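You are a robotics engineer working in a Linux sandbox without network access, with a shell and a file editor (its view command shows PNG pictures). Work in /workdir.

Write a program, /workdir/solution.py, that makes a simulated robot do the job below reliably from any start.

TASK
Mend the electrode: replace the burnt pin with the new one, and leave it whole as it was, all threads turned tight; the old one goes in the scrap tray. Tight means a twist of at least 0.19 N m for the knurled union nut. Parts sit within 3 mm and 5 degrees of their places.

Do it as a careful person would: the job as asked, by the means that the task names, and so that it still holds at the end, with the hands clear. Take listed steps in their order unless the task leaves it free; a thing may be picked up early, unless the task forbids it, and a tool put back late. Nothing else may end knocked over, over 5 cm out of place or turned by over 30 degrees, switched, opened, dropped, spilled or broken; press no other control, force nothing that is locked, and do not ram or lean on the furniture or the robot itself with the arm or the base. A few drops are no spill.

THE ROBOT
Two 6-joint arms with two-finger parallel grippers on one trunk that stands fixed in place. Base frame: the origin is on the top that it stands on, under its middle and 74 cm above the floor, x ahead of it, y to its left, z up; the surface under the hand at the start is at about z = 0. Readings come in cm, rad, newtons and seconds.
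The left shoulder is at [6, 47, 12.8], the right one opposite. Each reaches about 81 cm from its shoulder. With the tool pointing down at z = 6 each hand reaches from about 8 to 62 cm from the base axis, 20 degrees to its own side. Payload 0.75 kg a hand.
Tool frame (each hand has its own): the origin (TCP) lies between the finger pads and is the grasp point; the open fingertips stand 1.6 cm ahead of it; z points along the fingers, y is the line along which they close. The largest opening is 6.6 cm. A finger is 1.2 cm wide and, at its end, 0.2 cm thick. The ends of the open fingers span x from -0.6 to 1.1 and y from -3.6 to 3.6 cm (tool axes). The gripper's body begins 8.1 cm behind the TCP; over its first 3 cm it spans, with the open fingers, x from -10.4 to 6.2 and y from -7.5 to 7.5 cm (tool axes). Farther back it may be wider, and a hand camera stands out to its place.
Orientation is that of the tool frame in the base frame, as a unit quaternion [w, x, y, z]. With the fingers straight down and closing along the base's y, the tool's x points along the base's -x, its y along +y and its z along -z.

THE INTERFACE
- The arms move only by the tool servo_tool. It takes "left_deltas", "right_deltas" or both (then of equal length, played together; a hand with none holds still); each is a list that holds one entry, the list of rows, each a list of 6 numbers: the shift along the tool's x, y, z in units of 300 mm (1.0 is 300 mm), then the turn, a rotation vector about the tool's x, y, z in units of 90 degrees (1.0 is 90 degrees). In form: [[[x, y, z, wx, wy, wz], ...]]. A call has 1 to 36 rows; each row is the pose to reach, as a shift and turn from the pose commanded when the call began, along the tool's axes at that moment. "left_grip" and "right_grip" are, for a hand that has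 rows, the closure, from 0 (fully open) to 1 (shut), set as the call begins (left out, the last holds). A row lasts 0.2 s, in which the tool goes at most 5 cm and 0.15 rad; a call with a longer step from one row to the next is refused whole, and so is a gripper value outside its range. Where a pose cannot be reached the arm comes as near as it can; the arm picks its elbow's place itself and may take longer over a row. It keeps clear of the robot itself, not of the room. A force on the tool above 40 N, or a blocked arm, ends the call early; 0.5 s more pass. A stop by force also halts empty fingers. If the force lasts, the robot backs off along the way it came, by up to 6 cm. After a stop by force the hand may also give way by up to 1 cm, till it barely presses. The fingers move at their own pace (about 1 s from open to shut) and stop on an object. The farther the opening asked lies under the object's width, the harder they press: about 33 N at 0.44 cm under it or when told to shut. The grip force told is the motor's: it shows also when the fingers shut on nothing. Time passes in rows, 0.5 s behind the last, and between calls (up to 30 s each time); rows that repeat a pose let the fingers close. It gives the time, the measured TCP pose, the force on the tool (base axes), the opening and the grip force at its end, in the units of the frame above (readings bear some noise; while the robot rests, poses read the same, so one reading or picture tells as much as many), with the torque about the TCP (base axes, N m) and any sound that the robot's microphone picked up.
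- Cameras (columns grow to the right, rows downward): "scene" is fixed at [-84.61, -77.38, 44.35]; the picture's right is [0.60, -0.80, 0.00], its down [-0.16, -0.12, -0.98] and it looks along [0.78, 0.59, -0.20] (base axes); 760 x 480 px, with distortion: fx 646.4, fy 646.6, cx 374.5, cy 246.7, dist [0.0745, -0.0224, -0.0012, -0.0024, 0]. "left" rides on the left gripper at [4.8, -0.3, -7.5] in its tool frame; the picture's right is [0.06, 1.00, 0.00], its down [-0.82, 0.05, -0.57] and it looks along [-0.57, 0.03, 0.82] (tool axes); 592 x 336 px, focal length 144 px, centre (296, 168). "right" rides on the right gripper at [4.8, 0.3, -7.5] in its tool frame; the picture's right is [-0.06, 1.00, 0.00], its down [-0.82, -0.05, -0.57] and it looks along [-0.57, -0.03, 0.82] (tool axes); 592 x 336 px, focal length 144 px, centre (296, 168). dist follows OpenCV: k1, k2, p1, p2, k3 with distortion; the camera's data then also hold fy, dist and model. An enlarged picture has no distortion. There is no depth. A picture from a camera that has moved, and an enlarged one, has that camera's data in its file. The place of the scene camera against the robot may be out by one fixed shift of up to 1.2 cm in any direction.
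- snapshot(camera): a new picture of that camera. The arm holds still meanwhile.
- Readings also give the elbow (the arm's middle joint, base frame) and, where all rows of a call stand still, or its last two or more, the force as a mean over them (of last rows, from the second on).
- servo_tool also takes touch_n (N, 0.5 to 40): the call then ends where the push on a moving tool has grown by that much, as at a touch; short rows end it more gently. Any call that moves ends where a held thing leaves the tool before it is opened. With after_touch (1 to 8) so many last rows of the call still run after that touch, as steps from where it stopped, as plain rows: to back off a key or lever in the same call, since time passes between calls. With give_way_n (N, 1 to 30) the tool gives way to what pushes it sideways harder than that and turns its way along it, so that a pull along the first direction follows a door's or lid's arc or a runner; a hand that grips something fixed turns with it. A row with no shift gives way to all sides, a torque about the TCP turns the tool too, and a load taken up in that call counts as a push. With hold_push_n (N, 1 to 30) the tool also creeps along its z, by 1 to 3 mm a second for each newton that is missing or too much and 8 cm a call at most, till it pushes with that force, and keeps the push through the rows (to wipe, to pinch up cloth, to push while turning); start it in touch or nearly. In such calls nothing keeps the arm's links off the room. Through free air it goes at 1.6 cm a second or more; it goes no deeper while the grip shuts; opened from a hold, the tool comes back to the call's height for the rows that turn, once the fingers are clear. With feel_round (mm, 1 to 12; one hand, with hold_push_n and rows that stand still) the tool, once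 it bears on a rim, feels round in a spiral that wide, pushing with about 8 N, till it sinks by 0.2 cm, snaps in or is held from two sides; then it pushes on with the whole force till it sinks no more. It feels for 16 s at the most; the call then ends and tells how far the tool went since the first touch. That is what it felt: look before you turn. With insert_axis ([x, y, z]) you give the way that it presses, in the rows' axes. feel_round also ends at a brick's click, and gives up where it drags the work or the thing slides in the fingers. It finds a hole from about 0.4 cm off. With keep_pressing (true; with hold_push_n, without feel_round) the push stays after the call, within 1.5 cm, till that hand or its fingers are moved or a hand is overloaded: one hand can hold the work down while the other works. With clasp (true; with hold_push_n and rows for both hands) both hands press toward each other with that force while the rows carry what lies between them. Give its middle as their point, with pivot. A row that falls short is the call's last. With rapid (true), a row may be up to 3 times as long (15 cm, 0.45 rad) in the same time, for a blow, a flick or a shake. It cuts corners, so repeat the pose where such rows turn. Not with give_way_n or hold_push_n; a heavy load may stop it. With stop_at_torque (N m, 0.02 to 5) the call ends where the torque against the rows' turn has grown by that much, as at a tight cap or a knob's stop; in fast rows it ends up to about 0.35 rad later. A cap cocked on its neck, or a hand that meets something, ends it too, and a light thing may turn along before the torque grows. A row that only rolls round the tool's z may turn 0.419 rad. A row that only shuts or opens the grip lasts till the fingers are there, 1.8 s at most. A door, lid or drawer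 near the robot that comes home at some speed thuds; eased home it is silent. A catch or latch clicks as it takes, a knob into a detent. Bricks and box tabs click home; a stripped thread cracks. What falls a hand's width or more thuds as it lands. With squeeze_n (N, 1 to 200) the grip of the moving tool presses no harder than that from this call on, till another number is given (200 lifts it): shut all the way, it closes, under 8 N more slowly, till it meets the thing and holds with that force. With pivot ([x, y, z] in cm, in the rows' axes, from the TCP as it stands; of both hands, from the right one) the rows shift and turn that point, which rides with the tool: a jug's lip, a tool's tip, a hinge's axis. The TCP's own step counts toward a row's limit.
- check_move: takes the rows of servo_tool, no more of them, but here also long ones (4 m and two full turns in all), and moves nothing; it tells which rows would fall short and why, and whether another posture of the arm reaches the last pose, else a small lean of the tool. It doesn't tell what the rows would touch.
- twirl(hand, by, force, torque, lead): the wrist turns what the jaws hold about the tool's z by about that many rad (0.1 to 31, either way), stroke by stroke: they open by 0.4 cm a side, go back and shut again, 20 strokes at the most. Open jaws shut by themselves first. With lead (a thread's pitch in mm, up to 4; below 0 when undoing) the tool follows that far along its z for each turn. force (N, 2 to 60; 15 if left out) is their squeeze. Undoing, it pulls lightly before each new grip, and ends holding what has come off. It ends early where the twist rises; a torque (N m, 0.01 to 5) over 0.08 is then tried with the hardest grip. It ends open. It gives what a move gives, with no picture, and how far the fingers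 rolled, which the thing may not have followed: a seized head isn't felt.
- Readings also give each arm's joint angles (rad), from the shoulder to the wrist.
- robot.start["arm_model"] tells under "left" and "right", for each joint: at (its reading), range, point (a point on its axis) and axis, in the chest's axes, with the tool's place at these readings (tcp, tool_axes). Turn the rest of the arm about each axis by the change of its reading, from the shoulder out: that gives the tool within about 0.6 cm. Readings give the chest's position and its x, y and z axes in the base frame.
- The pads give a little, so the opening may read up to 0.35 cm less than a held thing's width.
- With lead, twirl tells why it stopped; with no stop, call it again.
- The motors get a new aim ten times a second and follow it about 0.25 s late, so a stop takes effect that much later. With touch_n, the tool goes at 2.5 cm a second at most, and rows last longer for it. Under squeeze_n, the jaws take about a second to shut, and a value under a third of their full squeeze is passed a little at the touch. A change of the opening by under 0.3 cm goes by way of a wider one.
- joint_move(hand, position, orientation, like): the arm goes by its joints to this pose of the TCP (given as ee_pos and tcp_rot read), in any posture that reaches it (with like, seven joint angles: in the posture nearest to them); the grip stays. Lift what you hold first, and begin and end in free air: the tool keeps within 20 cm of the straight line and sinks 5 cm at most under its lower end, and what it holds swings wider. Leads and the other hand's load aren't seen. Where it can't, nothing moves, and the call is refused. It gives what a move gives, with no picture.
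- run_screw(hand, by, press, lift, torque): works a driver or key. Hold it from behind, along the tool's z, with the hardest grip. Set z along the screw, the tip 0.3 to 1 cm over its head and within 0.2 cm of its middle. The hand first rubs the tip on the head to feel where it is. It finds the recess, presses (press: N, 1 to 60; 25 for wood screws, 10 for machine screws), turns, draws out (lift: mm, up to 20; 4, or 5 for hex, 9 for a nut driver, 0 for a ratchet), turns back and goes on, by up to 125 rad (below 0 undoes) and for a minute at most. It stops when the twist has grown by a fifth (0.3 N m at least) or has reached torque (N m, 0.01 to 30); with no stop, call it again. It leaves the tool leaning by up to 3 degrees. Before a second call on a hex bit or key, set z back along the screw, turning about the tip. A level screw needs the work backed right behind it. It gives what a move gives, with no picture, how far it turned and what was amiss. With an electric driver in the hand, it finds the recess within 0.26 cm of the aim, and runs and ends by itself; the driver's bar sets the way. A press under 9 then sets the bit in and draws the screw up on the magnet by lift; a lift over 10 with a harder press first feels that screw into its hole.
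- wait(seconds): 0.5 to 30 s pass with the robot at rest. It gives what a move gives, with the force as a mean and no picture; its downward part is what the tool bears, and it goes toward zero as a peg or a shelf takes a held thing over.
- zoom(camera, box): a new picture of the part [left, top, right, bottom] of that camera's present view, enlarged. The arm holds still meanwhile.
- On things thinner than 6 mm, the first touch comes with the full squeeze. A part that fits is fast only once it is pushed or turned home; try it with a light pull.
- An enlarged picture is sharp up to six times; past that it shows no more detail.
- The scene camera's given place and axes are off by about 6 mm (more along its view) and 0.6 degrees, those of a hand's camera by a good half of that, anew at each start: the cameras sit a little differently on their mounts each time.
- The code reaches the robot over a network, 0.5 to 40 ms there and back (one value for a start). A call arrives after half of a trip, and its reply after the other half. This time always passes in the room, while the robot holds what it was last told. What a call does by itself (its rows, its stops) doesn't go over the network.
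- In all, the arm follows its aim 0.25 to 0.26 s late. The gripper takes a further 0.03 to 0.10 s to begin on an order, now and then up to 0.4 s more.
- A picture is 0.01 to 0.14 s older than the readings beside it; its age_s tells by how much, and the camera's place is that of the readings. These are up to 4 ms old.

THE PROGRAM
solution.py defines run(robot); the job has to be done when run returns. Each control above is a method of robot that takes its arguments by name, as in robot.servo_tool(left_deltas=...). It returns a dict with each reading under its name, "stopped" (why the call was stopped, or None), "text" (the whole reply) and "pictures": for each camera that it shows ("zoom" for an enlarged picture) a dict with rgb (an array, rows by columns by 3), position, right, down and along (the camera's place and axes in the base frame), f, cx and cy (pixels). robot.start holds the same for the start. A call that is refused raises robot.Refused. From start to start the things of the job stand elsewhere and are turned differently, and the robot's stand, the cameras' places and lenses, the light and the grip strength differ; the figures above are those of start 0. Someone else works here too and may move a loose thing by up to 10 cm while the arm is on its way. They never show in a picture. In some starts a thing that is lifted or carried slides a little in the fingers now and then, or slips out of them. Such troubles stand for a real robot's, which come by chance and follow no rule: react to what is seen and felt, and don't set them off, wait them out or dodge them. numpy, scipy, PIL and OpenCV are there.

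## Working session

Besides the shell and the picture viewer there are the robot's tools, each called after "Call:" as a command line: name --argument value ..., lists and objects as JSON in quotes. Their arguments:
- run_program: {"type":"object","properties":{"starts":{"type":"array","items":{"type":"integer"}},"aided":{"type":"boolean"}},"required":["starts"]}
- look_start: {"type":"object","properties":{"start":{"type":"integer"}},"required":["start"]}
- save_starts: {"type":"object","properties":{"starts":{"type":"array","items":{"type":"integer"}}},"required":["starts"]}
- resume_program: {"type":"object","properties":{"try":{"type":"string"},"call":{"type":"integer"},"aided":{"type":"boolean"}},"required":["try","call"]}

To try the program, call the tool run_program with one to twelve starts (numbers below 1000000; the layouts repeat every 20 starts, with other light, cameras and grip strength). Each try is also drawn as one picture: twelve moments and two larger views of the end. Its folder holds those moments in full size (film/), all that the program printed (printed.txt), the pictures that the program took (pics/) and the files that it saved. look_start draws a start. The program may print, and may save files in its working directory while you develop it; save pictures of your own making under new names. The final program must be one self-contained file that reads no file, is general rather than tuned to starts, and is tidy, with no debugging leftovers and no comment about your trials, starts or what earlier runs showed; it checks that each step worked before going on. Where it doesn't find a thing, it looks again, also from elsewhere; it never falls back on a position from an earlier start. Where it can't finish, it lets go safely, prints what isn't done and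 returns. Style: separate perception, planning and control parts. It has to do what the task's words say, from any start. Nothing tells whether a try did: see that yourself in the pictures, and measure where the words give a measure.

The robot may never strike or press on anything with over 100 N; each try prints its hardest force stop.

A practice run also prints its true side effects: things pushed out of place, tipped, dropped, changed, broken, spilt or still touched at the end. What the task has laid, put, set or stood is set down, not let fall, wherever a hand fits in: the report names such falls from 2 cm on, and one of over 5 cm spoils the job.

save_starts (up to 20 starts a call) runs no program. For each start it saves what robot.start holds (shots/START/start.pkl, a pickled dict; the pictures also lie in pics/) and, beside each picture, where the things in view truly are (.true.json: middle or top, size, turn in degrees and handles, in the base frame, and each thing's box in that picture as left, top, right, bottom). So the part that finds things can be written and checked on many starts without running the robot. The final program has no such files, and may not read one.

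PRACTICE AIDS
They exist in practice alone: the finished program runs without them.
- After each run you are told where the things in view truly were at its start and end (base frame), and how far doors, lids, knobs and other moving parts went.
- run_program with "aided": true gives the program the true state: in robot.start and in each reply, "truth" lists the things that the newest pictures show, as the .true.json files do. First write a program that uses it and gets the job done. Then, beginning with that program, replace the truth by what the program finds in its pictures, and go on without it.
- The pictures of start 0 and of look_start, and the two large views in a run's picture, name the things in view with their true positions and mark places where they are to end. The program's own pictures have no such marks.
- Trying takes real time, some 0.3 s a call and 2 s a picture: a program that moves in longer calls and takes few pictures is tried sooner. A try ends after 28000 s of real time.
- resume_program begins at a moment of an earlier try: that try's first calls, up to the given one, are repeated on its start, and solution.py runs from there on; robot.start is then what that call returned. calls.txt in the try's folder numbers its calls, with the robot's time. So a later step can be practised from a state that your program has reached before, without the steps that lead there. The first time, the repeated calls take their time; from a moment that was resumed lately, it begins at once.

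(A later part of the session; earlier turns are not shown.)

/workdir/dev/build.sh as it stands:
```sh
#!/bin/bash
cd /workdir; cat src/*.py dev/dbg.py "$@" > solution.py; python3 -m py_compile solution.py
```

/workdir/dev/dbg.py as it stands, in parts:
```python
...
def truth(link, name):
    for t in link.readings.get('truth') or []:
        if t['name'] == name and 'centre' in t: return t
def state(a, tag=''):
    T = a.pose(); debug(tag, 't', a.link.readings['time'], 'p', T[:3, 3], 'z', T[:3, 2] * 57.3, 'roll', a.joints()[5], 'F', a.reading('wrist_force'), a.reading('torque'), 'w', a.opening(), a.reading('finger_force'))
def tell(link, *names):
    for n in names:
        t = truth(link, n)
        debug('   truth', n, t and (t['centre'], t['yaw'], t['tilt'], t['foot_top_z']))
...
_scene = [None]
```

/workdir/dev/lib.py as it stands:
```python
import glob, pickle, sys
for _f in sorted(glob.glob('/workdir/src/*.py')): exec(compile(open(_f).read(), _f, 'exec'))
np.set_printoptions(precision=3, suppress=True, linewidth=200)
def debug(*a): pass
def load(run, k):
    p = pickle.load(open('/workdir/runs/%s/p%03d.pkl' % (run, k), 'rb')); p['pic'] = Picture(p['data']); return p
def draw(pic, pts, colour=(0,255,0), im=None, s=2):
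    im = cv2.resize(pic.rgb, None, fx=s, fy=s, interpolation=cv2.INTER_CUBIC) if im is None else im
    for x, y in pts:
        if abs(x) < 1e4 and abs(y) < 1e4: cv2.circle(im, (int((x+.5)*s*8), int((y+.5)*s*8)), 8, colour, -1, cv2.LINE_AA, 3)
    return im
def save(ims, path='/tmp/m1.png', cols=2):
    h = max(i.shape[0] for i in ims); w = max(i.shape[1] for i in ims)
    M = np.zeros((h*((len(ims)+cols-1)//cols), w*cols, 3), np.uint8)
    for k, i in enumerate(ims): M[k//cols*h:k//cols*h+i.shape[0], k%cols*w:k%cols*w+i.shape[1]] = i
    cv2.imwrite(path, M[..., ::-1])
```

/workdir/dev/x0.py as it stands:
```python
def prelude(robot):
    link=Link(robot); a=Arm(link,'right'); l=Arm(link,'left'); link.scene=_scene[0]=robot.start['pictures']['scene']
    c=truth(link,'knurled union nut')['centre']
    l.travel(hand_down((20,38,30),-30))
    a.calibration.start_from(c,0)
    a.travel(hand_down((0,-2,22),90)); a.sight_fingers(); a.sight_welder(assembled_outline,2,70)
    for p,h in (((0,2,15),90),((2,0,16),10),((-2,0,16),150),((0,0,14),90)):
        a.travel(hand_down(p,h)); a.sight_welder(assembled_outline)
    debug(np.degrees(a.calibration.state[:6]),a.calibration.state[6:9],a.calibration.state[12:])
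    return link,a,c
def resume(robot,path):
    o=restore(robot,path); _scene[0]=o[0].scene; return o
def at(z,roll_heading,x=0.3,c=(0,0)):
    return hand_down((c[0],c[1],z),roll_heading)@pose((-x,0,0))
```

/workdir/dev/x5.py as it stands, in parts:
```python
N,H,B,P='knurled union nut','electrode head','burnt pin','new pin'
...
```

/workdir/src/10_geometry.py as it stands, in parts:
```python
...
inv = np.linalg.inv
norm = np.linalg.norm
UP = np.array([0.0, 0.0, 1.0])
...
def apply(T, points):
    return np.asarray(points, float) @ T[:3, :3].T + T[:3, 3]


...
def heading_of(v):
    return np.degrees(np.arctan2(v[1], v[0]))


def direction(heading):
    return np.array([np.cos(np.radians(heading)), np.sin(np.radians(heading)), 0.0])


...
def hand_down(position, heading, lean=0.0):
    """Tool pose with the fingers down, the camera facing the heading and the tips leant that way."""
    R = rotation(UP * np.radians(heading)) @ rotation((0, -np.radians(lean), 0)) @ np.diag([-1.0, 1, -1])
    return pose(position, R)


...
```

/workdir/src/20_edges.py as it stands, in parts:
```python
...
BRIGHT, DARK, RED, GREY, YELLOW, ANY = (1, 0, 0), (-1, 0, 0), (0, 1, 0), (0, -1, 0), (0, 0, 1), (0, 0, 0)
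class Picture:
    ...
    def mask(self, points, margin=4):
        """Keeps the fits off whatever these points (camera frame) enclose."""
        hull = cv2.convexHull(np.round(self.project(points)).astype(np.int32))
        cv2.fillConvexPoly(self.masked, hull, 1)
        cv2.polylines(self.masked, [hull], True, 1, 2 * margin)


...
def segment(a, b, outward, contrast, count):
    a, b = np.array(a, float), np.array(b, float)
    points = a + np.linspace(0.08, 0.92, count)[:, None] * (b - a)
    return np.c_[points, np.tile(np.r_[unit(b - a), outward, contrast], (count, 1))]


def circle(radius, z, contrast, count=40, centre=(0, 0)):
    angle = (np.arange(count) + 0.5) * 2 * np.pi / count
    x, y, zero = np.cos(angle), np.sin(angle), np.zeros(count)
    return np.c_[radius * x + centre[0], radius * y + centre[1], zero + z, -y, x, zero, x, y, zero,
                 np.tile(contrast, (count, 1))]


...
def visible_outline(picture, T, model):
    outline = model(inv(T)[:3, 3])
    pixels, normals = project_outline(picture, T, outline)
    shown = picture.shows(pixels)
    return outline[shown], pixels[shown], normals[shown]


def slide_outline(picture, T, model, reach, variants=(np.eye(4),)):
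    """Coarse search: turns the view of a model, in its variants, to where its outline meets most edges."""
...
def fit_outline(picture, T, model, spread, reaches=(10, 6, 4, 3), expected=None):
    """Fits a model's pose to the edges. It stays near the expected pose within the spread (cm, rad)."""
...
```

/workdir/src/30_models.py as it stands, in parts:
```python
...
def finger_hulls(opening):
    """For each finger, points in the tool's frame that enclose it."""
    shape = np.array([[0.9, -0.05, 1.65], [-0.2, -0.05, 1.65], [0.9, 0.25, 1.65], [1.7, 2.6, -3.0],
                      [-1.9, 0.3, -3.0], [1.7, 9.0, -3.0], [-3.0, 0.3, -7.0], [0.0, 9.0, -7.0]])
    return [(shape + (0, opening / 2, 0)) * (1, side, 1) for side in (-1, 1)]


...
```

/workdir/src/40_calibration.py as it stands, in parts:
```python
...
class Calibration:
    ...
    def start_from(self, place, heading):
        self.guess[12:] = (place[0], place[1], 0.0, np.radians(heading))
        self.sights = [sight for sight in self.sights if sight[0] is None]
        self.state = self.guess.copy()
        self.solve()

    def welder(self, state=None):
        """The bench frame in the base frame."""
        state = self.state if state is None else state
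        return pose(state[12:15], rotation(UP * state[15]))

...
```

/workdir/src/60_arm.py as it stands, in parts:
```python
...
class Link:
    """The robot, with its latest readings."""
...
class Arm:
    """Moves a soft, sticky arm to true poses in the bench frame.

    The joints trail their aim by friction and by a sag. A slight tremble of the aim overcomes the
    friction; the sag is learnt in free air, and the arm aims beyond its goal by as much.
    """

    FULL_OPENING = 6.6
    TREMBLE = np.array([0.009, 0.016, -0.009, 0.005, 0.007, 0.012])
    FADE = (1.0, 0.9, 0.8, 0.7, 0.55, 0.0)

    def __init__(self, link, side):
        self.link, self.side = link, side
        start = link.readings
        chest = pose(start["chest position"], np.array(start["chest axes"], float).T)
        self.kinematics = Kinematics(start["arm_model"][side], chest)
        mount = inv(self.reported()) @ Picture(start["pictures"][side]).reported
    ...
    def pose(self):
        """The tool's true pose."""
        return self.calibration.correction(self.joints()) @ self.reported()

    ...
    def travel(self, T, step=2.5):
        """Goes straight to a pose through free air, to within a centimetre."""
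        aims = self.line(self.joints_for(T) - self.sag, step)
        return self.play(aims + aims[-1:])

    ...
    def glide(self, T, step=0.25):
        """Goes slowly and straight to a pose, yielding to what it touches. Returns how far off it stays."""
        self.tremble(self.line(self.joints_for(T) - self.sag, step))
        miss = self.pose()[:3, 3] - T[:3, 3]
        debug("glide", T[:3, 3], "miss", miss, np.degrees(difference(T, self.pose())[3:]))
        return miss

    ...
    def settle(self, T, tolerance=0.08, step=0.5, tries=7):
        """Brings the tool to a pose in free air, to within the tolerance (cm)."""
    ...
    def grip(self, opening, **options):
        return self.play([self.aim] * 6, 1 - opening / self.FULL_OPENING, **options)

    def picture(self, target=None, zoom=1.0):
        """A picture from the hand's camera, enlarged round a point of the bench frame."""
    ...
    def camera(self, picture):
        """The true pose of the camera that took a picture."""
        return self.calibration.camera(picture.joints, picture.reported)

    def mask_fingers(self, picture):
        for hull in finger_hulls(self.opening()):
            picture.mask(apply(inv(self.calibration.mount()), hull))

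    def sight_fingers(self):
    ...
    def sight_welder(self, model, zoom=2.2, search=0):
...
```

View /tmp/m1.png

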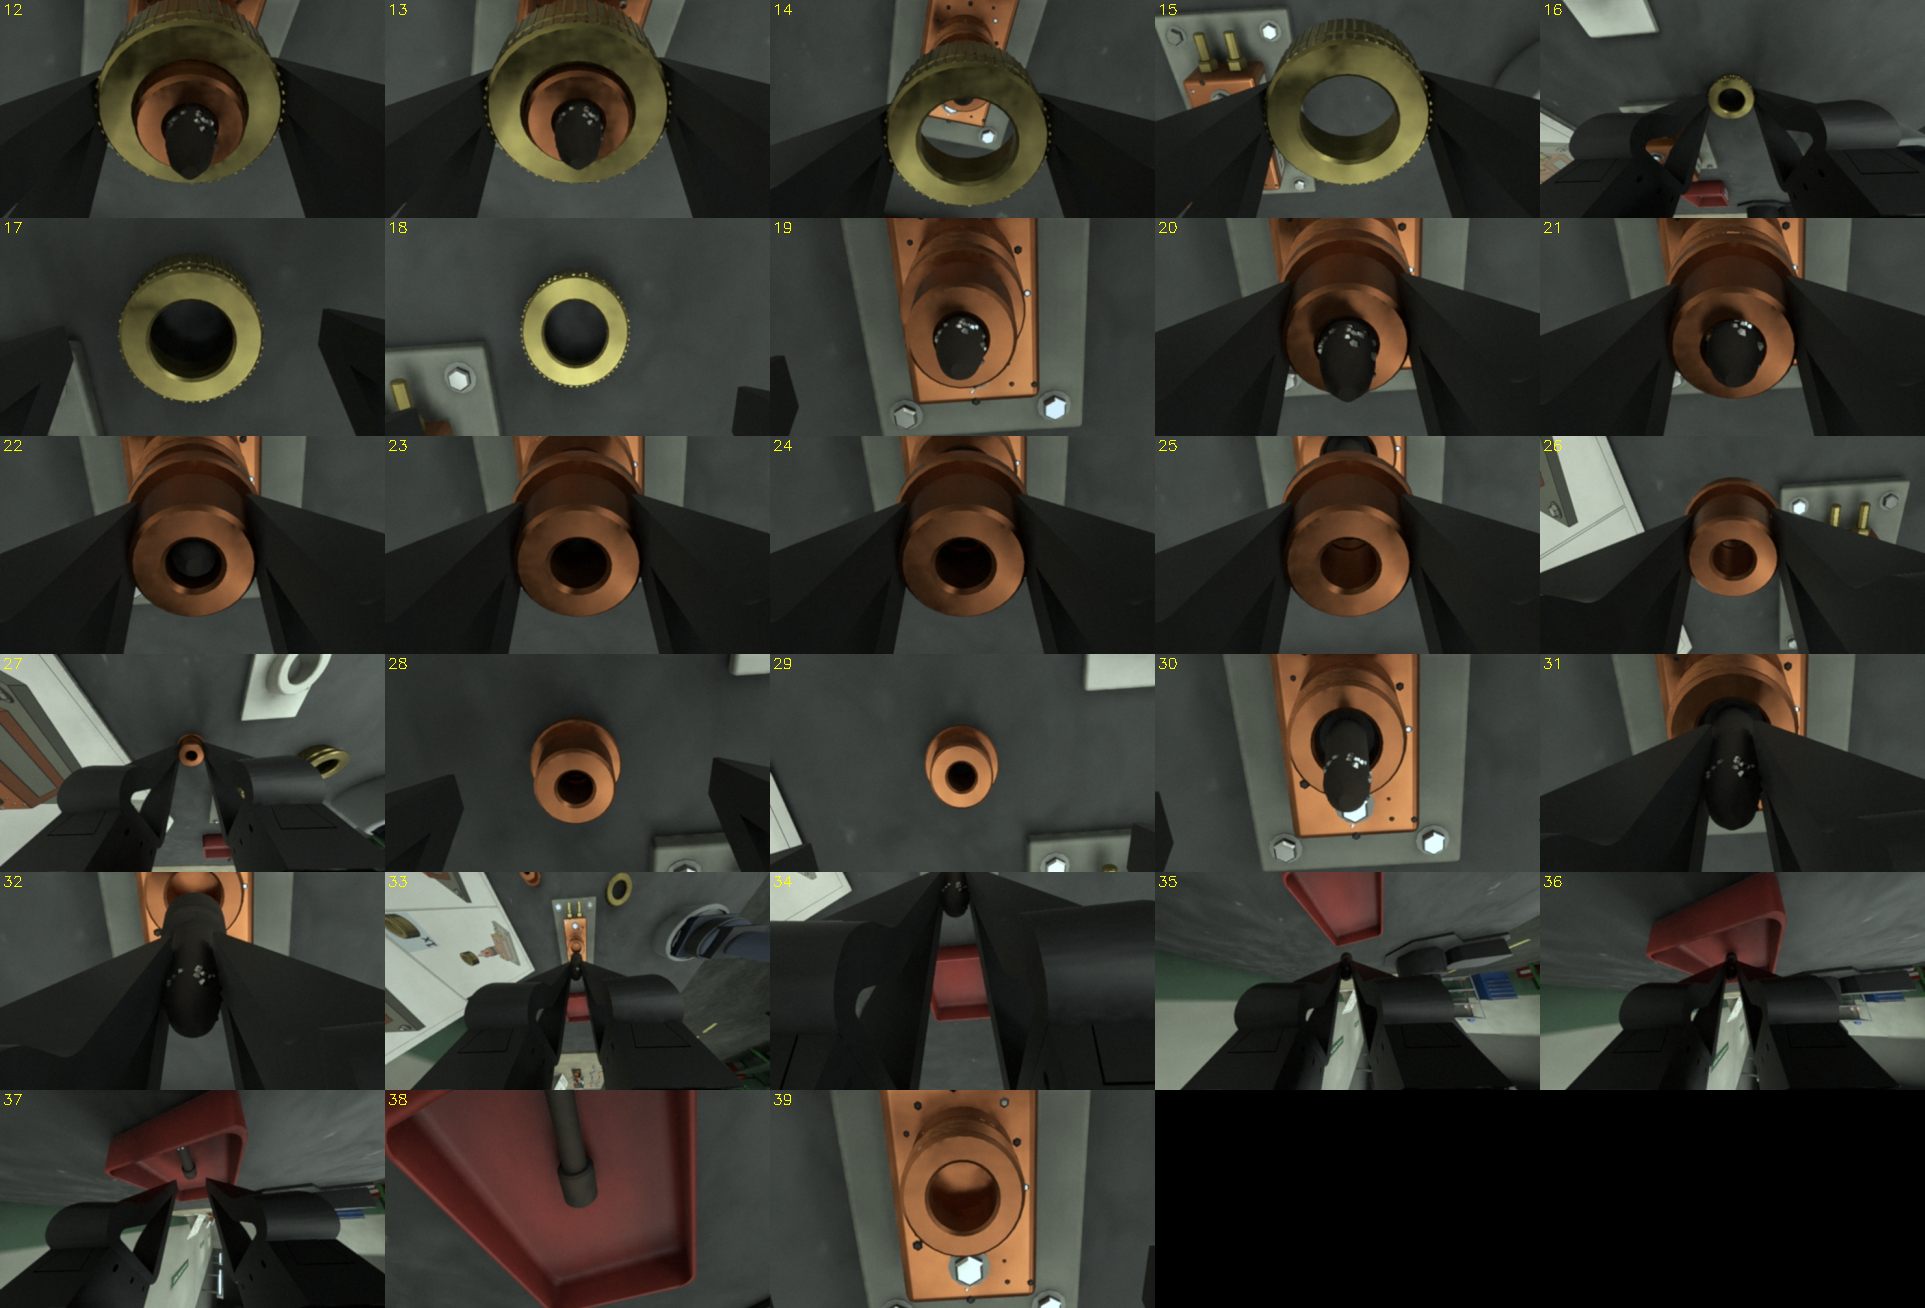

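```bash
cd /workdir; cat > src/32_parts.py <<'E'


class Part:
    """A turned part. Its frame has the origin in the middle of its foot, and z along its axis.

    The profile runs from the inside of the foot outward and up. The face is the profile's line whose
    rim stands out against its darker neighbours. The hand holds the part with the tool's origin
    at grip above the foot, and the fingers then read the width. Seat is its foot's height in the welder.
    """

    CELL = 0.02

    def __init__(self, name, colour, contrast, profile, face, grip, width, seat):
        self.name, self.colour, self.contrast, self.face = name, colour, contrast, face
        self.grip, self.width, self.seat = grip, width, seat
        self.profile = np.array(profile, float)
        self.radius, self.height = self.profile.max(0)
        section = np.zeros((int(self.height / self.CELL) + 9, int(self.radius / self.CELL) + 9), np.uint8)
        cv2.fillPoly(section, [np.round(self.profile / self.CELL + (0, 4)).astype(np.int32)], 1)
        self.section = cv2.erode(section, np.ones((5, 5), np.uint8))

    def hides(self, points, eye):
        way = (eye - points) / norm(eye - points, axis=1)[:, None]
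        march = points[:, None] + np.arange(0.1, 6.0, 0.1)[None, :, None] * way[:, None]
        rows = np.clip(np.round(march[..., 2] / self.CELL).astype(int) + 4, 0, len(self.section) - 1)
        columns = np.minimum((norm(march[..., :2], axis=2) / self.CELL).astype(int), self.section.shape[1] - 1)
        return self.section[rows, columns].any(1)

    def outline(self, eye):
        lines = np.roll(self.profile, -1, 0) - self.profile
        normals = np.c_[lines[:, 1], -lines[:, 0]] / norm(lines, axis=1)[:, None]
        rows = []
        for k, (radius, z) in enumerate(self.profile):
            if radius > 0 and lines[k - 1] @ normals[k] > 0:
                rim = circle(radius, z, self.contrast, int(16 + 16 * radius))
                before, after = (rim[:, 6:9] * n[0] + UP * n[1] for n in (normals[k - 1], normals[k]))
                facing = [((eye - rim[:, :3]) * n).sum(1) > 0 for n in (before, after)]
                rim[:, 6:9] = before + after
                rows.append(rim[facing[0] != facing[1]])
                if self.face in (k, k - 1):
                    rim[:, 6:] = np.c_[after if self.face == k - 1 else before, np.tile(BRIGHT, (len(rim), 1))]
                    rows.append(rim[facing[0] & facing[1]])
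            if normals[k, 0] > 0.5 and lines[k, 1] > 0.25:
                cosine = (radius - normals[k, 1] * (eye[2] - z) / normals[k, 0]) / (norm(eye[:2]) + 1e-9)
                for side in (-1, 1) if abs(cosine) < 1 else ():
                    out = direction(heading_of(eye) + side * np.degrees(np.arccos(cosine)))
                    ends = [out * r + UP * height for r, height in (self.profile[k], self.profile[k] + lines[k])]
                    rows.append(segment(*ends, out, self.contrast, int(2 + 5 * lines[k, 1])))
        rows = np.vstack(rows)
        return rows[~self.hides(rows[:, :3], eye)]


PIN_PROFILE = [(0, 0), (0.74, 0), (0.8, 0.06), (0.8, 1.35), (0.5, 1.55), (0.5, 4.75), (0.4, 5.25), (0.15, 5.7), (0, 5.7)]
NUT = Part("union nut", "brass", (0.1, 0, 1),
           [(1.55, 0), (1.98, 0), (2.06, 0.1), (2.06, 1.83), (1.25, 1.87), (1.25, 1.35), (1.55, 1.35)], 3, 1.9, 4.03, 6.7)
HEAD = Part("electrode head", "copper", (0.1, 0.7, 0.5),
            [(0.55, 0), (0.72, 0), (0.8, 0.08), (0.8, 0.5), (1.5, 0.5), (1.5, 0.93), (1.2, 1.0), (1.2, 2.63), (0.55, 2.65)],
            7, 2.9, 2.22, 7.0)
NEW_PIN = Part("new pin", "white", BRIGHT, PIN_PROFILE, None, 4.4, 0.87, 5.5)
BURNT_PIN = Part("burnt pin", "black", DARK, PIN_PROFILE, None, 4.6, 0.87, 5.5)
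E
cat > dev/t10.py <<'E'
exec(open('/workdir/dev/lib.py').read())
import time
ims=[]
def mask_f(p):
    for h in finger_hulls(p['opening']): p['pic'].mask(apply(inv(p['mount']),h),2)
def held(run,k,part):
    p=load(run,k); pic=p['pic']; mask_f(p)
    H=pose((.2,0,part.grip),np.diag([-1.,1,-1])); T0=inv(p['mount'])@H; t=time.time()
    T=slide_outline(pic,T0,part.outline,30)
    f=fit_outline(pic,T,part.outline,[.4,.1,.4,.03,.15,.01],expected=T0)
    Hm=p['mount']@f.T; print(run,k,part.name,Hm[:3,3],np.degrees(Hm[:2,2]),round(f.share,2),f.count,round(time.time()-t,2))
    im=draw(pic,visible_outline(pic,f.T,part.outline)[1],s=1.); ims.append(im)
def table(run,k,part,xy):
    p=load(run,k); pic=p['pic']; mask_f(p)
    T0=inv(p['camera'])@pose((*xy,0)); T=slide_outline(pic,T0,part.outline,30); P=p['camera']@T; T=inv(p['camera'])@pose((*P[:2,3],0))
    f=fit_outline(pic,T,part.outline,[.5,.5,.5,.01,.01,.01]); print(run,k,part.name,(p['camera']@f.T)[:3,3],round(f.share,2),f.count)
    ims.append(draw(pic,visible_outline(pic,f.T,part.outline)[1],s=1.))
for run,o,n,h in (('011_start12',0,(-8,-7.8),(7,-11)),('011_start17',1,(-8,-7.8),(7,-11)),('011_start0',0,(9,-7),(8,-14))):
    held(run,15+o,NUT); table(run,17+o,NUT,n); table(run,18+o,NUT,n); held(run,26+o,HEAD); table(run,28+o,HEAD,h); table(run,29+o,HEAD,h)
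save(ims,cols=3)
E
python3 dev/t10.py
```

```text
011_start12 15 union nut [0.268 0.014 1.77 ] [0.662 0.956] 0.53 70 0.03
011_start12 17 union nut [-7.97  -7.977  0.255] 0.65 102
011_start12 18 union nut [-7.959 -8.014  0.375] 0.76 118
011_start12 26 electrode head [0.016 0.017 2.886] [1.52  0.304] 0.72 43 0.02
011_start12 28 electrode head [  7.019 -10.821   0.054] 0.71 82
011_start12 29 electrode head [  7.027 -10.9     0.135] 0.78 97
011_start17 16 union nut [0.33  0.009 1.825] [0.807 0.539] 0.58 78 0.02
011_start17 18 union nut [-8.003 -7.941  0.231] 0.69 109
011_start17 19 union nut [-8.032 -7.942  0.293] 0.87 136
011_start17 27 electrode head [0.246 0.024 2.895] [-0.943 -2.055] 0.55 35 0.02
011_start17 29 electrode head [  6.859 -11.103   0.103] 0.69 79
011_start17 30 electrode head [  6.876 -11.095   0.097] 0.86 107
011_start0 15 union nut [0.103 0.009 1.763] [0.438 1.262] 0.41 50 0.02
011_start0 17 union nut [ 9.139 -6.872  0.103] 0.66 81
011_start0 18 union nut [ 9.14 -7.    0.28] 0.62 98
011_start0 26 electrode head [-0.011 -0.022  2.873] [3.321 0.331] 0.77 48 0.02
011_start0 28 electrode head [  7.982 -13.58    0.117] 0.68 38
011_start0 29 electrode head [  8.009 -13.565   0.082] 0.83 95
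```

View /tmp/m1.png

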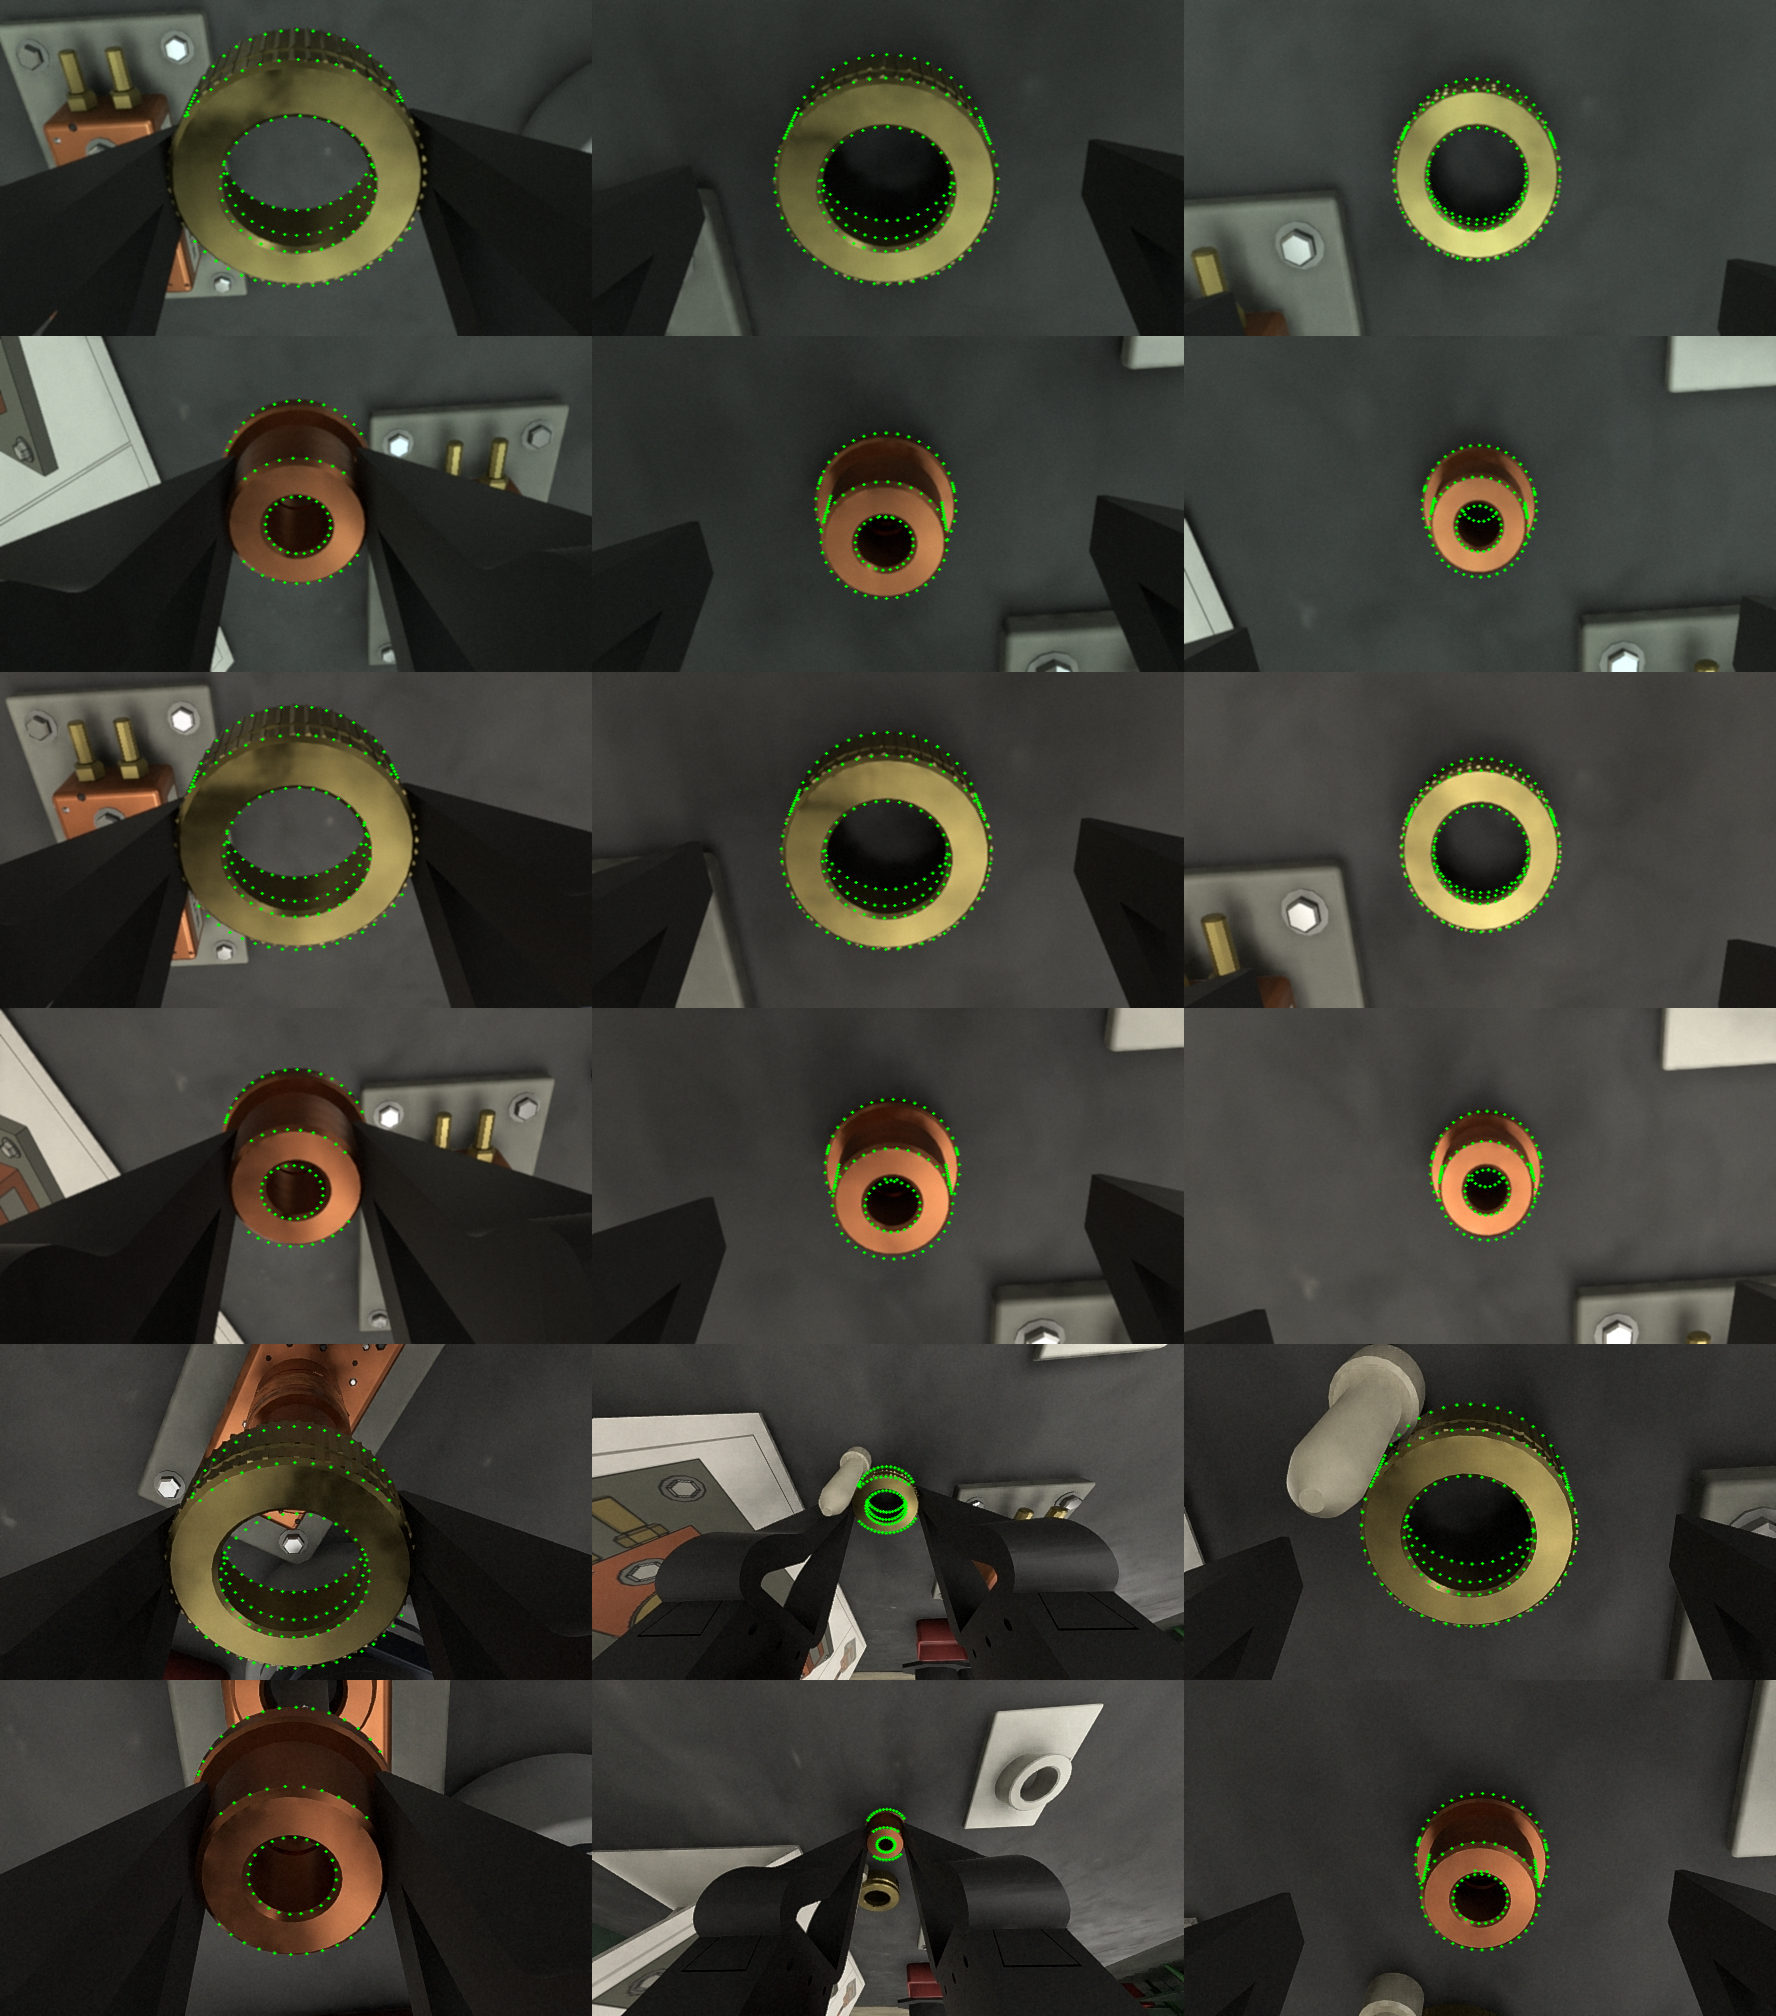

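```bash
cd /workdir; python3 - <<'E'
s=open('src/32_parts.py').read()
s=s.replace("[(1.55, 0), (1.98, 0), (2.06, 0.1), (2.06, 1.83), (1.25, 1.87), (1.25, 1.35), (1.55, 1.35)]","[(1.55, 0), (1.98, 0), (2.07, 0.1), (2.07, 1.85), (1.28, 1.88)]")
open('src/32_parts.py','w').write(s)
s=open('src/60_arm.py').read()
s=s.replace("[0.009, 0.016, -0.009, 0.005, 0.007, 0.012]","[0.009, 0.02, -0.012, 0.005, 0.007, 0.012]")
open('src/60_arm.py','w').write(s)
E
cat > dev/x6.py <<'E'
N,H,B,P='knurled union nut','electrode head','burnt pin','new pin'
def run(robot):
    link=Link(robot); a=Arm(link,'right'); l=Arm(link,'left'); link.scene=_scene[0]=robot.start['pictures']['scene']
    c=truth(link,N)['centre']; debug(l.pose()[:3,3],a.pose()[:3,3])
    l.travel(hand_down((20,40,32),-20))
    a.travel(hand_down((13,-12,31),0)); a.sight_fingers(); a.picture()
    a.calibration.start_from(c,0)
    a.travel(hand_down((0,-2,22),90)); a.sight_welder(assembled_outline,2,70); a.picture()
    for p,h in (((0,2,15),90),((3,2,20),0),((-1,0,17),150),((0,0,14),70)):
        a.travel(hand_down(p,h)); a.sight_welder(assembled_outline); a.picture()
    debug(np.degrees(a.calibration.state[:6]),a.calibration.state[6:9],a.calibration.state[12:])
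    a.travel(hand_down((3,-12,24),20)); a.picture()
    t=truth(link,P)
    if not t: a.travel(hand_down((0,-12,26),70)); a.picture(); t=truth(link,P)
    xy=np.array(t['centre'][:2])-c[:2]; debug('pin',xy)
    h=np.degrees(np.arctan2(t['centre'][1]+47,t['centre'][0]-6))
    a.travel(at(15,h,.2,xy)); a.picture(); a.picture((*xy,2.5),4); tell(link,P); xy=np.array(truth(link,P)['centre'][:2])-c[:2]
    for z in (11,8.3):
        a.travel(at(z,h,.2,xy)); pic=a.picture((*xy,2.5),4); a.mask_fingers(pic); C=a.camera(pic); tell(link,P)
        T=slide_outline(pic,inv(C)@pose((*xy,0)),NEW_PIN.outline,40); T=inv(C)@pose((*(C@T)[:2,3],0))
        f=fit_outline(pic,T,NEW_PIN.outline,[.5,.5,.08,.01,.01,.01]); xy=(C@f.T)[:2,3]; debug('fit',(C@f.T)[:3,3],f.share,f.count)
    a.settle(at(8,h,.2,xy),.2); a.settle(at(4.4,h,.2,xy),.12); a.picture((*xy,2.5),4); a.grip(0); state(a,'pin'); a.picture((*xy,2.5),4); tell(link,P)
    a.glide(at(6,h,.2,xy),.5); a.travel(at(14,h,.2,xy)); a.picture(apply(a.pose(),(0,0,1.5)),5); tell(link,P)
    a.travel(at(17,h,.2,xy)); a.travel(at(17,80,.2,(0,-2))); a.picture(apply(a.pose(),(0,0,1.5)),5); tell(link,P); state(a); a.travel(at(17,h,.2,xy))
    a.travel(at(8,h,.2,xy)); a.settle(at(5.4,h,.2,xy),.2); a.picture(apply(a.pose(),(0,0,1.5)),5); a.glide(at(4.1,h,.2,xy)); a.grip(6.6); a.travel(at(14,h,.2,xy)); a.picture(); tell(link,P)
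E
dev/build.sh dev/x0.py dev/x6.py
```

```text
(no output)
```

Call:
run_program --starts '[20,21,22,23,24,25,26,27,28,29]' --aided true

```text
start 20: the program ran to its end; ended at 62 s after 47 calls; force stops 0; side effects: none; picture: runs/012_start20/film.png
truly, at the start (base frame, cm): new pin middle [18.1, -18.8, 2.9], turned -79.0 degrees; electrode head middle [8.0, -10.0, 8.4], turned -90.0 degrees; knurled union nut middle [8.0, -10.0, 7.7], turned -90.0 degrees; burnt pin middle [8.0, -10.0, 8.4], turned -90.0 degrees; scrap tray top [8.5, 12.5, 0.4], turned -87.0 degrees; pin stand middle [7.5, -26.5, 1.0], turned -90.0 degrees
truly, at the end (base frame, cm): new pin middle [18.2, -18.8, 2.9], turned -79.0 degrees; electrode head middle [8.0, -10.0, 8.4], turned -90.0 degrees; knurled union nut middle [8.0, -10.0, 7.7], turned -90.0 degrees; burnt pin middle [8.0, -10.0, 8.4], turned -90.0 degrees; scrap tray top [8.5, 12.5, 0.4], turned -87.0 degrees; pin stand middle [7.5, -26.5, 1.0], turned -90.0 degrees; leaflet middle [33.1, -1.5, 13.3], turned -91.0 degrees; scrap tray middle [8.5, 12.5, 1.5], turned -87.0 degrees

start 21: the program ran to its end; ended at 66 s after 48 calls; force stops 0; side effects: none; picture: runs/012_start21/film.png
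truly, at the start (base frame, cm): new pin middle [22.1, -18.8, 2.9], turned 74.0 degrees; electrode head middle [13.0, -5.0, 8.4], turned -90.0 degrees; knurled union nut middle [13.0, -5.0, 7.7], turned -90.0 degrees; burnt pin middle [13.0, -5.0, 8.4], turned -90.0 degrees; leaflet middle [45.1, 1.0, 13.3], turned -92.0 degrees; scrap tray middle [13.5, 17.5, 1.5], turned -87.0 degrees; pin stand middle [12.5, -21.5, 1.0], turned -90.0 degrees
truly, at the end (base frame, cm): new pin middle [22.2, -18.7, 2.9], turned 74.0 degrees; electrode head middle [13.0, -5.0, 8.4], turned -90.0 degrees; knurled union nut middle [13.0, -5.0, 7.7], turned -90.0 degrees; burnt pin middle [13.0, -5.0, 8.4], turned -90.0 degrees; pin stand middle [12.5, -21.5, 1.0], turned -90.0 degrees; leaflet middle [45.1, 1.0, 13.3], turned -92.0 degrees; scrap tray middle [13.5, 17.5, 1.5], turned -87.0 degrees

start 22: the program ran to its end; ended at 64 s after 47 calls; force stops 0; side effects: none; picture: runs/012_start22/film.png
truly, at the start (base frame, cm): new pin middle [22.8, -8.3, 2.9], turned 165.0 degrees; electrode head middle [13.0, -10.0, 8.4], turned -90.0 degrees; knurled union nut middle [13.0, -10.0, 7.7], turned -90.0 degrees; burnt pin middle [13.0, -10.0, 8.4], turned -90.0 degrees; leaflet middle [40.8, -8.4, 13.3], turned -91.0 degrees; scrap tray middle [13.5, 12.5, 1.5], turned -87.0 degrees; pin stand middle [12.5, -26.5, 1.0], turned -90.0 degrees
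truly, at the end (base frame, cm): new pin middle [22.9, -8.2, 2.9], turned 165.0 degrees; electrode head middle [13.0, -10.0, 8.4], turned -90.0 degrees; knurled union nut middle [13.0, -10.0, 7.7], turned -90.0 degrees; burnt pin middle [13.0, -10.0, 8.4], turned -90.0 degrees; leaflet middle [40.8, -8.4, 13.3], turned -91.0 degrees; pin stand middle [12.5, -26.5, 1.0], turned -90.0 degrees; scrap tray middle [13.5, 12.5, 1.5], turned -87.0 degrees

start 23: the program ran to its end; ended at 66 s after 48 calls; force stops 0; side effects: none; picture: runs/012_start23/film.png
truly, at the start (base frame, cm): new pin middle [8.2, -33.5, 2.9], turned -41.0 degrees; electrode head middle [8.0, -10.0, 8.4], turned -90.0 degrees; knurled union nut middle [8.0, -10.0, 7.7], turned -90.0 degrees; burnt pin middle [8.0, -10.0, 8.4], turned -90.0 degrees; scrap tray top [8.5, 12.5, 0.4], turned -87.0 degrees; pin stand middle [7.5, -26.5, 1.0], turned -90.0 degrees
truly, at the end (base frame, cm): new pin middle [8.3, -33.4, 2.9], turned -41.0 degrees; electrode head middle [8.0, -10.0, 8.4], turned -90.0 degrees; knurled union nut middle [8.0, -10.0, 7.7], turned -90.0 degrees; burnt pin middle [8.0, -10.0, 8.4], turned -90.0 degrees; scrap tray top [8.5, 12.5, 0.4], turned -87.0 degrees; pin stand middle [7.5, -26.5, 1.0], turned -90.0 degrees; scrap tray middle [8.5, 12.5, 1.5], turned -87.0 degrees

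start 24: the program ran to its end; ended at 64 s after 47 calls; force stops 0; side effects: none; picture: runs/012_start24/film.png
truly, at the start (base frame, cm): new pin middle [3.9, -26.7, 2.9], turned -141.0 degrees; electrode head middle [13.0, -10.0, 8.4], turned -90.0 degrees; knurled union nut middle [13.0, -10.0, 7.7], turned -90.0 degrees; burnt pin middle [13.0, -10.0, 8.4], turned -90.0 degrees; pin stand middle [12.5, -26.5, 1.0], turned -90.0 degrees; leaflet middle [44.4, -7.1, 13.3], turned -69.0 degrees
truly, at the end (base frame, cm): new pin middle [3.8, -26.5, 2.9], turned -140.0 degrees; electrode head middle [13.0, -10.0, 8.4], turned -90.0 degrees; knurled union nut middle [13.0, -10.0, 7.7], turned -90.0 degrees; burnt pin middle [13.0, -10.0, 8.4], turned -90.0 degrees; scrap tray top [13.5, 12.5, 0.4], turned -87.0 degrees; pin stand middle [12.5, -26.5, 1.0], turned -90.0 degrees; scrap tray middle [13.5, 12.5, 1.5], turned -87.0 degrees; leaflet middle [44.4, -7.1, 13.3], turned -69.0 degrees

start 25: the program ran to its end; ended at 65 s after 48 calls; force stops 0; side effects: none; picture: runs/012_start25/film.png
truly, at the start (base frame, cm): new pin middle [1.6, -22.3, 2.9], turned -176.0 degrees; electrode head middle [8.0, -10.0, 8.4], turned -90.0 degrees; knurled union nut middle [8.0, -10.0, 7.7], turned -90.0 degrees; burnt pin middle [8.0, -10.0, 8.4], turned -90.0 degrees; leaflet middle [38.1, -13.9, 13.3], turned -107.0 degrees; pin stand middle [7.5, -26.5, 1.0], turned -90.0 degrees
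truly, at the end (base frame, cm): new pin middle [1.6, -22.2, 2.9], turned -177.0 degrees; electrode head middle [8.0, -10.0, 8.4], turned -90.0 degrees; knurled union nut middle [8.0, -10.0, 7.7], turned -90.0 degrees; burnt pin middle [8.0, -10.0, 8.4], turned -90.0 degrees; scrap tray top [8.5, 12.5, 0.4], turned -87.0 degrees; pin stand middle [7.5, -26.5, 1.0], turned -90.0 degrees; leaflet middle [38.1, -13.9, 13.3], turned -107.0 degrees; scrap tray middle [8.5, 12.5, 1.5], turned -87.0 degrees

start 26: the program ran to its end; ended at 60 s after 47 calls; force stops 0; side effects: none; picture: runs/012_start26/film.png
truly, at the start (base frame, cm): new pin middle [21.6, -22.5, 2.9], turned -117.0 degrees; electrode head middle [13.0, -10.0, 8.4], turned -90.0 degrees; knurled union nut middle [13.0, -10.0, 7.7], turned -90.0 degrees; burnt pin middle [13.0, -10.0, 8.4], turned -90.0 degrees; scrap tray top [13.5, 12.5, 0.4], turned -87.0 degrees; leaflet middle [40.9, -10.7, 13.3], turned -84.0 degrees; pin stand middle [12.5, -26.5, 1.0], turned -90.0 degrees
truly, at the end (base frame, cm): new pin middle [21.6, -22.5, 2.9], turned -117.0 degrees; electrode head middle [13.0, -10.0, 8.4], turned -90.0 degrees; knurled union nut middle [13.0, -10.0, 7.7], turned -90.0 degrees; burnt pin middle [13.0, -10.0, 8.4], turned -90.0 degrees; scrap tray top [13.5, 12.5, 0.4], turned -87.0 degrees; pin stand middle [12.5, -26.5, 1.0], turned -90.0 degrees; leaflet middle [40.9, -10.7, 13.3], turned -84.0 degrees; scrap tray middle [13.5, 12.5, 1.5], turned -87.0 degrees

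start 27: the program ran to its end; ended at 64 s after 48 calls; force stops 0; side effects: none; picture: runs/012_start27/film.png
truly, at the start (base frame, cm): new pin middle [17.3, -19.6, 2.9], turned 48.0 degrees; electrode head middle [13.0, 0.0, 8.4], turned -90.0 degrees; knurled union nut middle [13.0, 0.0, 7.7], turned -90.0 degrees; burnt pin middle [13.0, 0.0, 8.4], turned -90.0 degrees; leaflet middle [37.9, -1.8, 13.3], turned -71.0 degrees; pin stand middle [12.5, -16.5, 1.0], turned -90.0 degrees; scrap tray middle [13.5, 22.5, 1.5], turned -87.0 degrees
truly, at the end (base frame, cm): new pin middle [17.4, -19.2, 2.9], turned 58.0 degrees; electrode head middle [13.0, 0.0, 8.4], turned -90.0 degrees; knurled union nut middle [13.0, 0.0, 7.7], turned -90.0 degrees; scrap tray top [13.5, 22.5, 0.4], turned -87.0 degrees; pin stand middle [12.5, -16.5, 1.0], turned -90.0 degrees; leaflet middle [37.9, -1.8, 13.3], turned -71.0 degrees; scrap tray middle [13.5, 22.5, 1.5], turned -87.0 degrees

start 28: the program ran to its end; ended at 62 s after 47 calls; force stops 0; side effects: none; picture: runs/012_start28/film.png
truly, at the start (base frame, cm): new pin middle [11.5, -4.1, 2.9], turned 36.0 degrees; electrode head middle [23.0, -10.0, 8.4], turned -90.0 degrees; knurled union nut middle [23.0, -10.0, 7.7], turned -90.0 degrees; burnt pin middle [23.0, -10.0, 8.4], turned -90.0 degrees; scrap tray top [23.5, 12.5, 0.4], turned -87.0 degrees; leaflet middle [48.9, -14.7, 13.3], turned -105.0 degrees; pin stand middle [22.5, -26.5, 1.0], turned -90.0 degrees; scrap tray middle [23.5, 12.5, 1.5], turned -87.0 degrees
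truly, at the end (base frame, cm): new pin middle [11.5, -3.8, 2.9], turned 36.0 degrees; electrode head middle [23.0, -10.0, 8.4], turned -90.0 degrees; knurled union nut middle [23.0, -10.0, 7.7], turned -90.0 degrees; burnt pin middle [23.0, -10.0, 8.4], turned -90.0 degrees; scrap tray top [23.5, 12.5, 0.4], turned -87.0 degrees; scrap tray middle [23.5, 12.5, 1.5], turned -87.0 degrees; pin stand middle [22.5, -26.5, 1.0], turned -90.0 degrees; leaflet middle [48.9, -14.7, 13.3], turned -105.0 degrees

start 29: the program ran to its end; ended at 65 s after 47 calls; force stops 0; side effects: none; picture: runs/012_start29/film.png
truly, at the start (base frame, cm): new pin middle [7.5, -16.7, 2.9], turned -116.0 degrees; electrode head middle [23.0, -10.0, 8.4], turned -90.0 degrees; knurled union nut middle [23.0, -10.0, 7.7], turned -90.0 degrees; burnt pin middle [23.0, -10.0, 8.4], turned -90.0 degrees; scrap tray top [23.5, 12.5, 0.4], turned -87.0 degrees; scrap tray middle [23.5, 12.5, 1.5], turned -87.0 degrees; pin stand middle [22.5, -26.5, 1.0], turned -90.0 degrees; leaflet middle [56.0, -1.8, 13.3], turned -91.0 degrees
truly, at the end (base frame, cm): new pin middle [7.6, -16.3, 2.9], turned -116.0 degrees; electrode head middle [23.0, -10.0, 8.4], turned -90.0 degrees; knurled union nut middle [23.0, -10.0, 7.7], turned -90.0 degrees; burnt pin middle [23.0, -10.0, 8.4], turned -90.0 degrees; scrap tray top [23.5, 12.5, 0.4], turned -87.0 degrees; pin stand middle [22.5, -26.5, 1.0], turned -90.0 degrees; scrap tray middle [23.5, 12.5, 1.5], turned -87.0 degrees
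```

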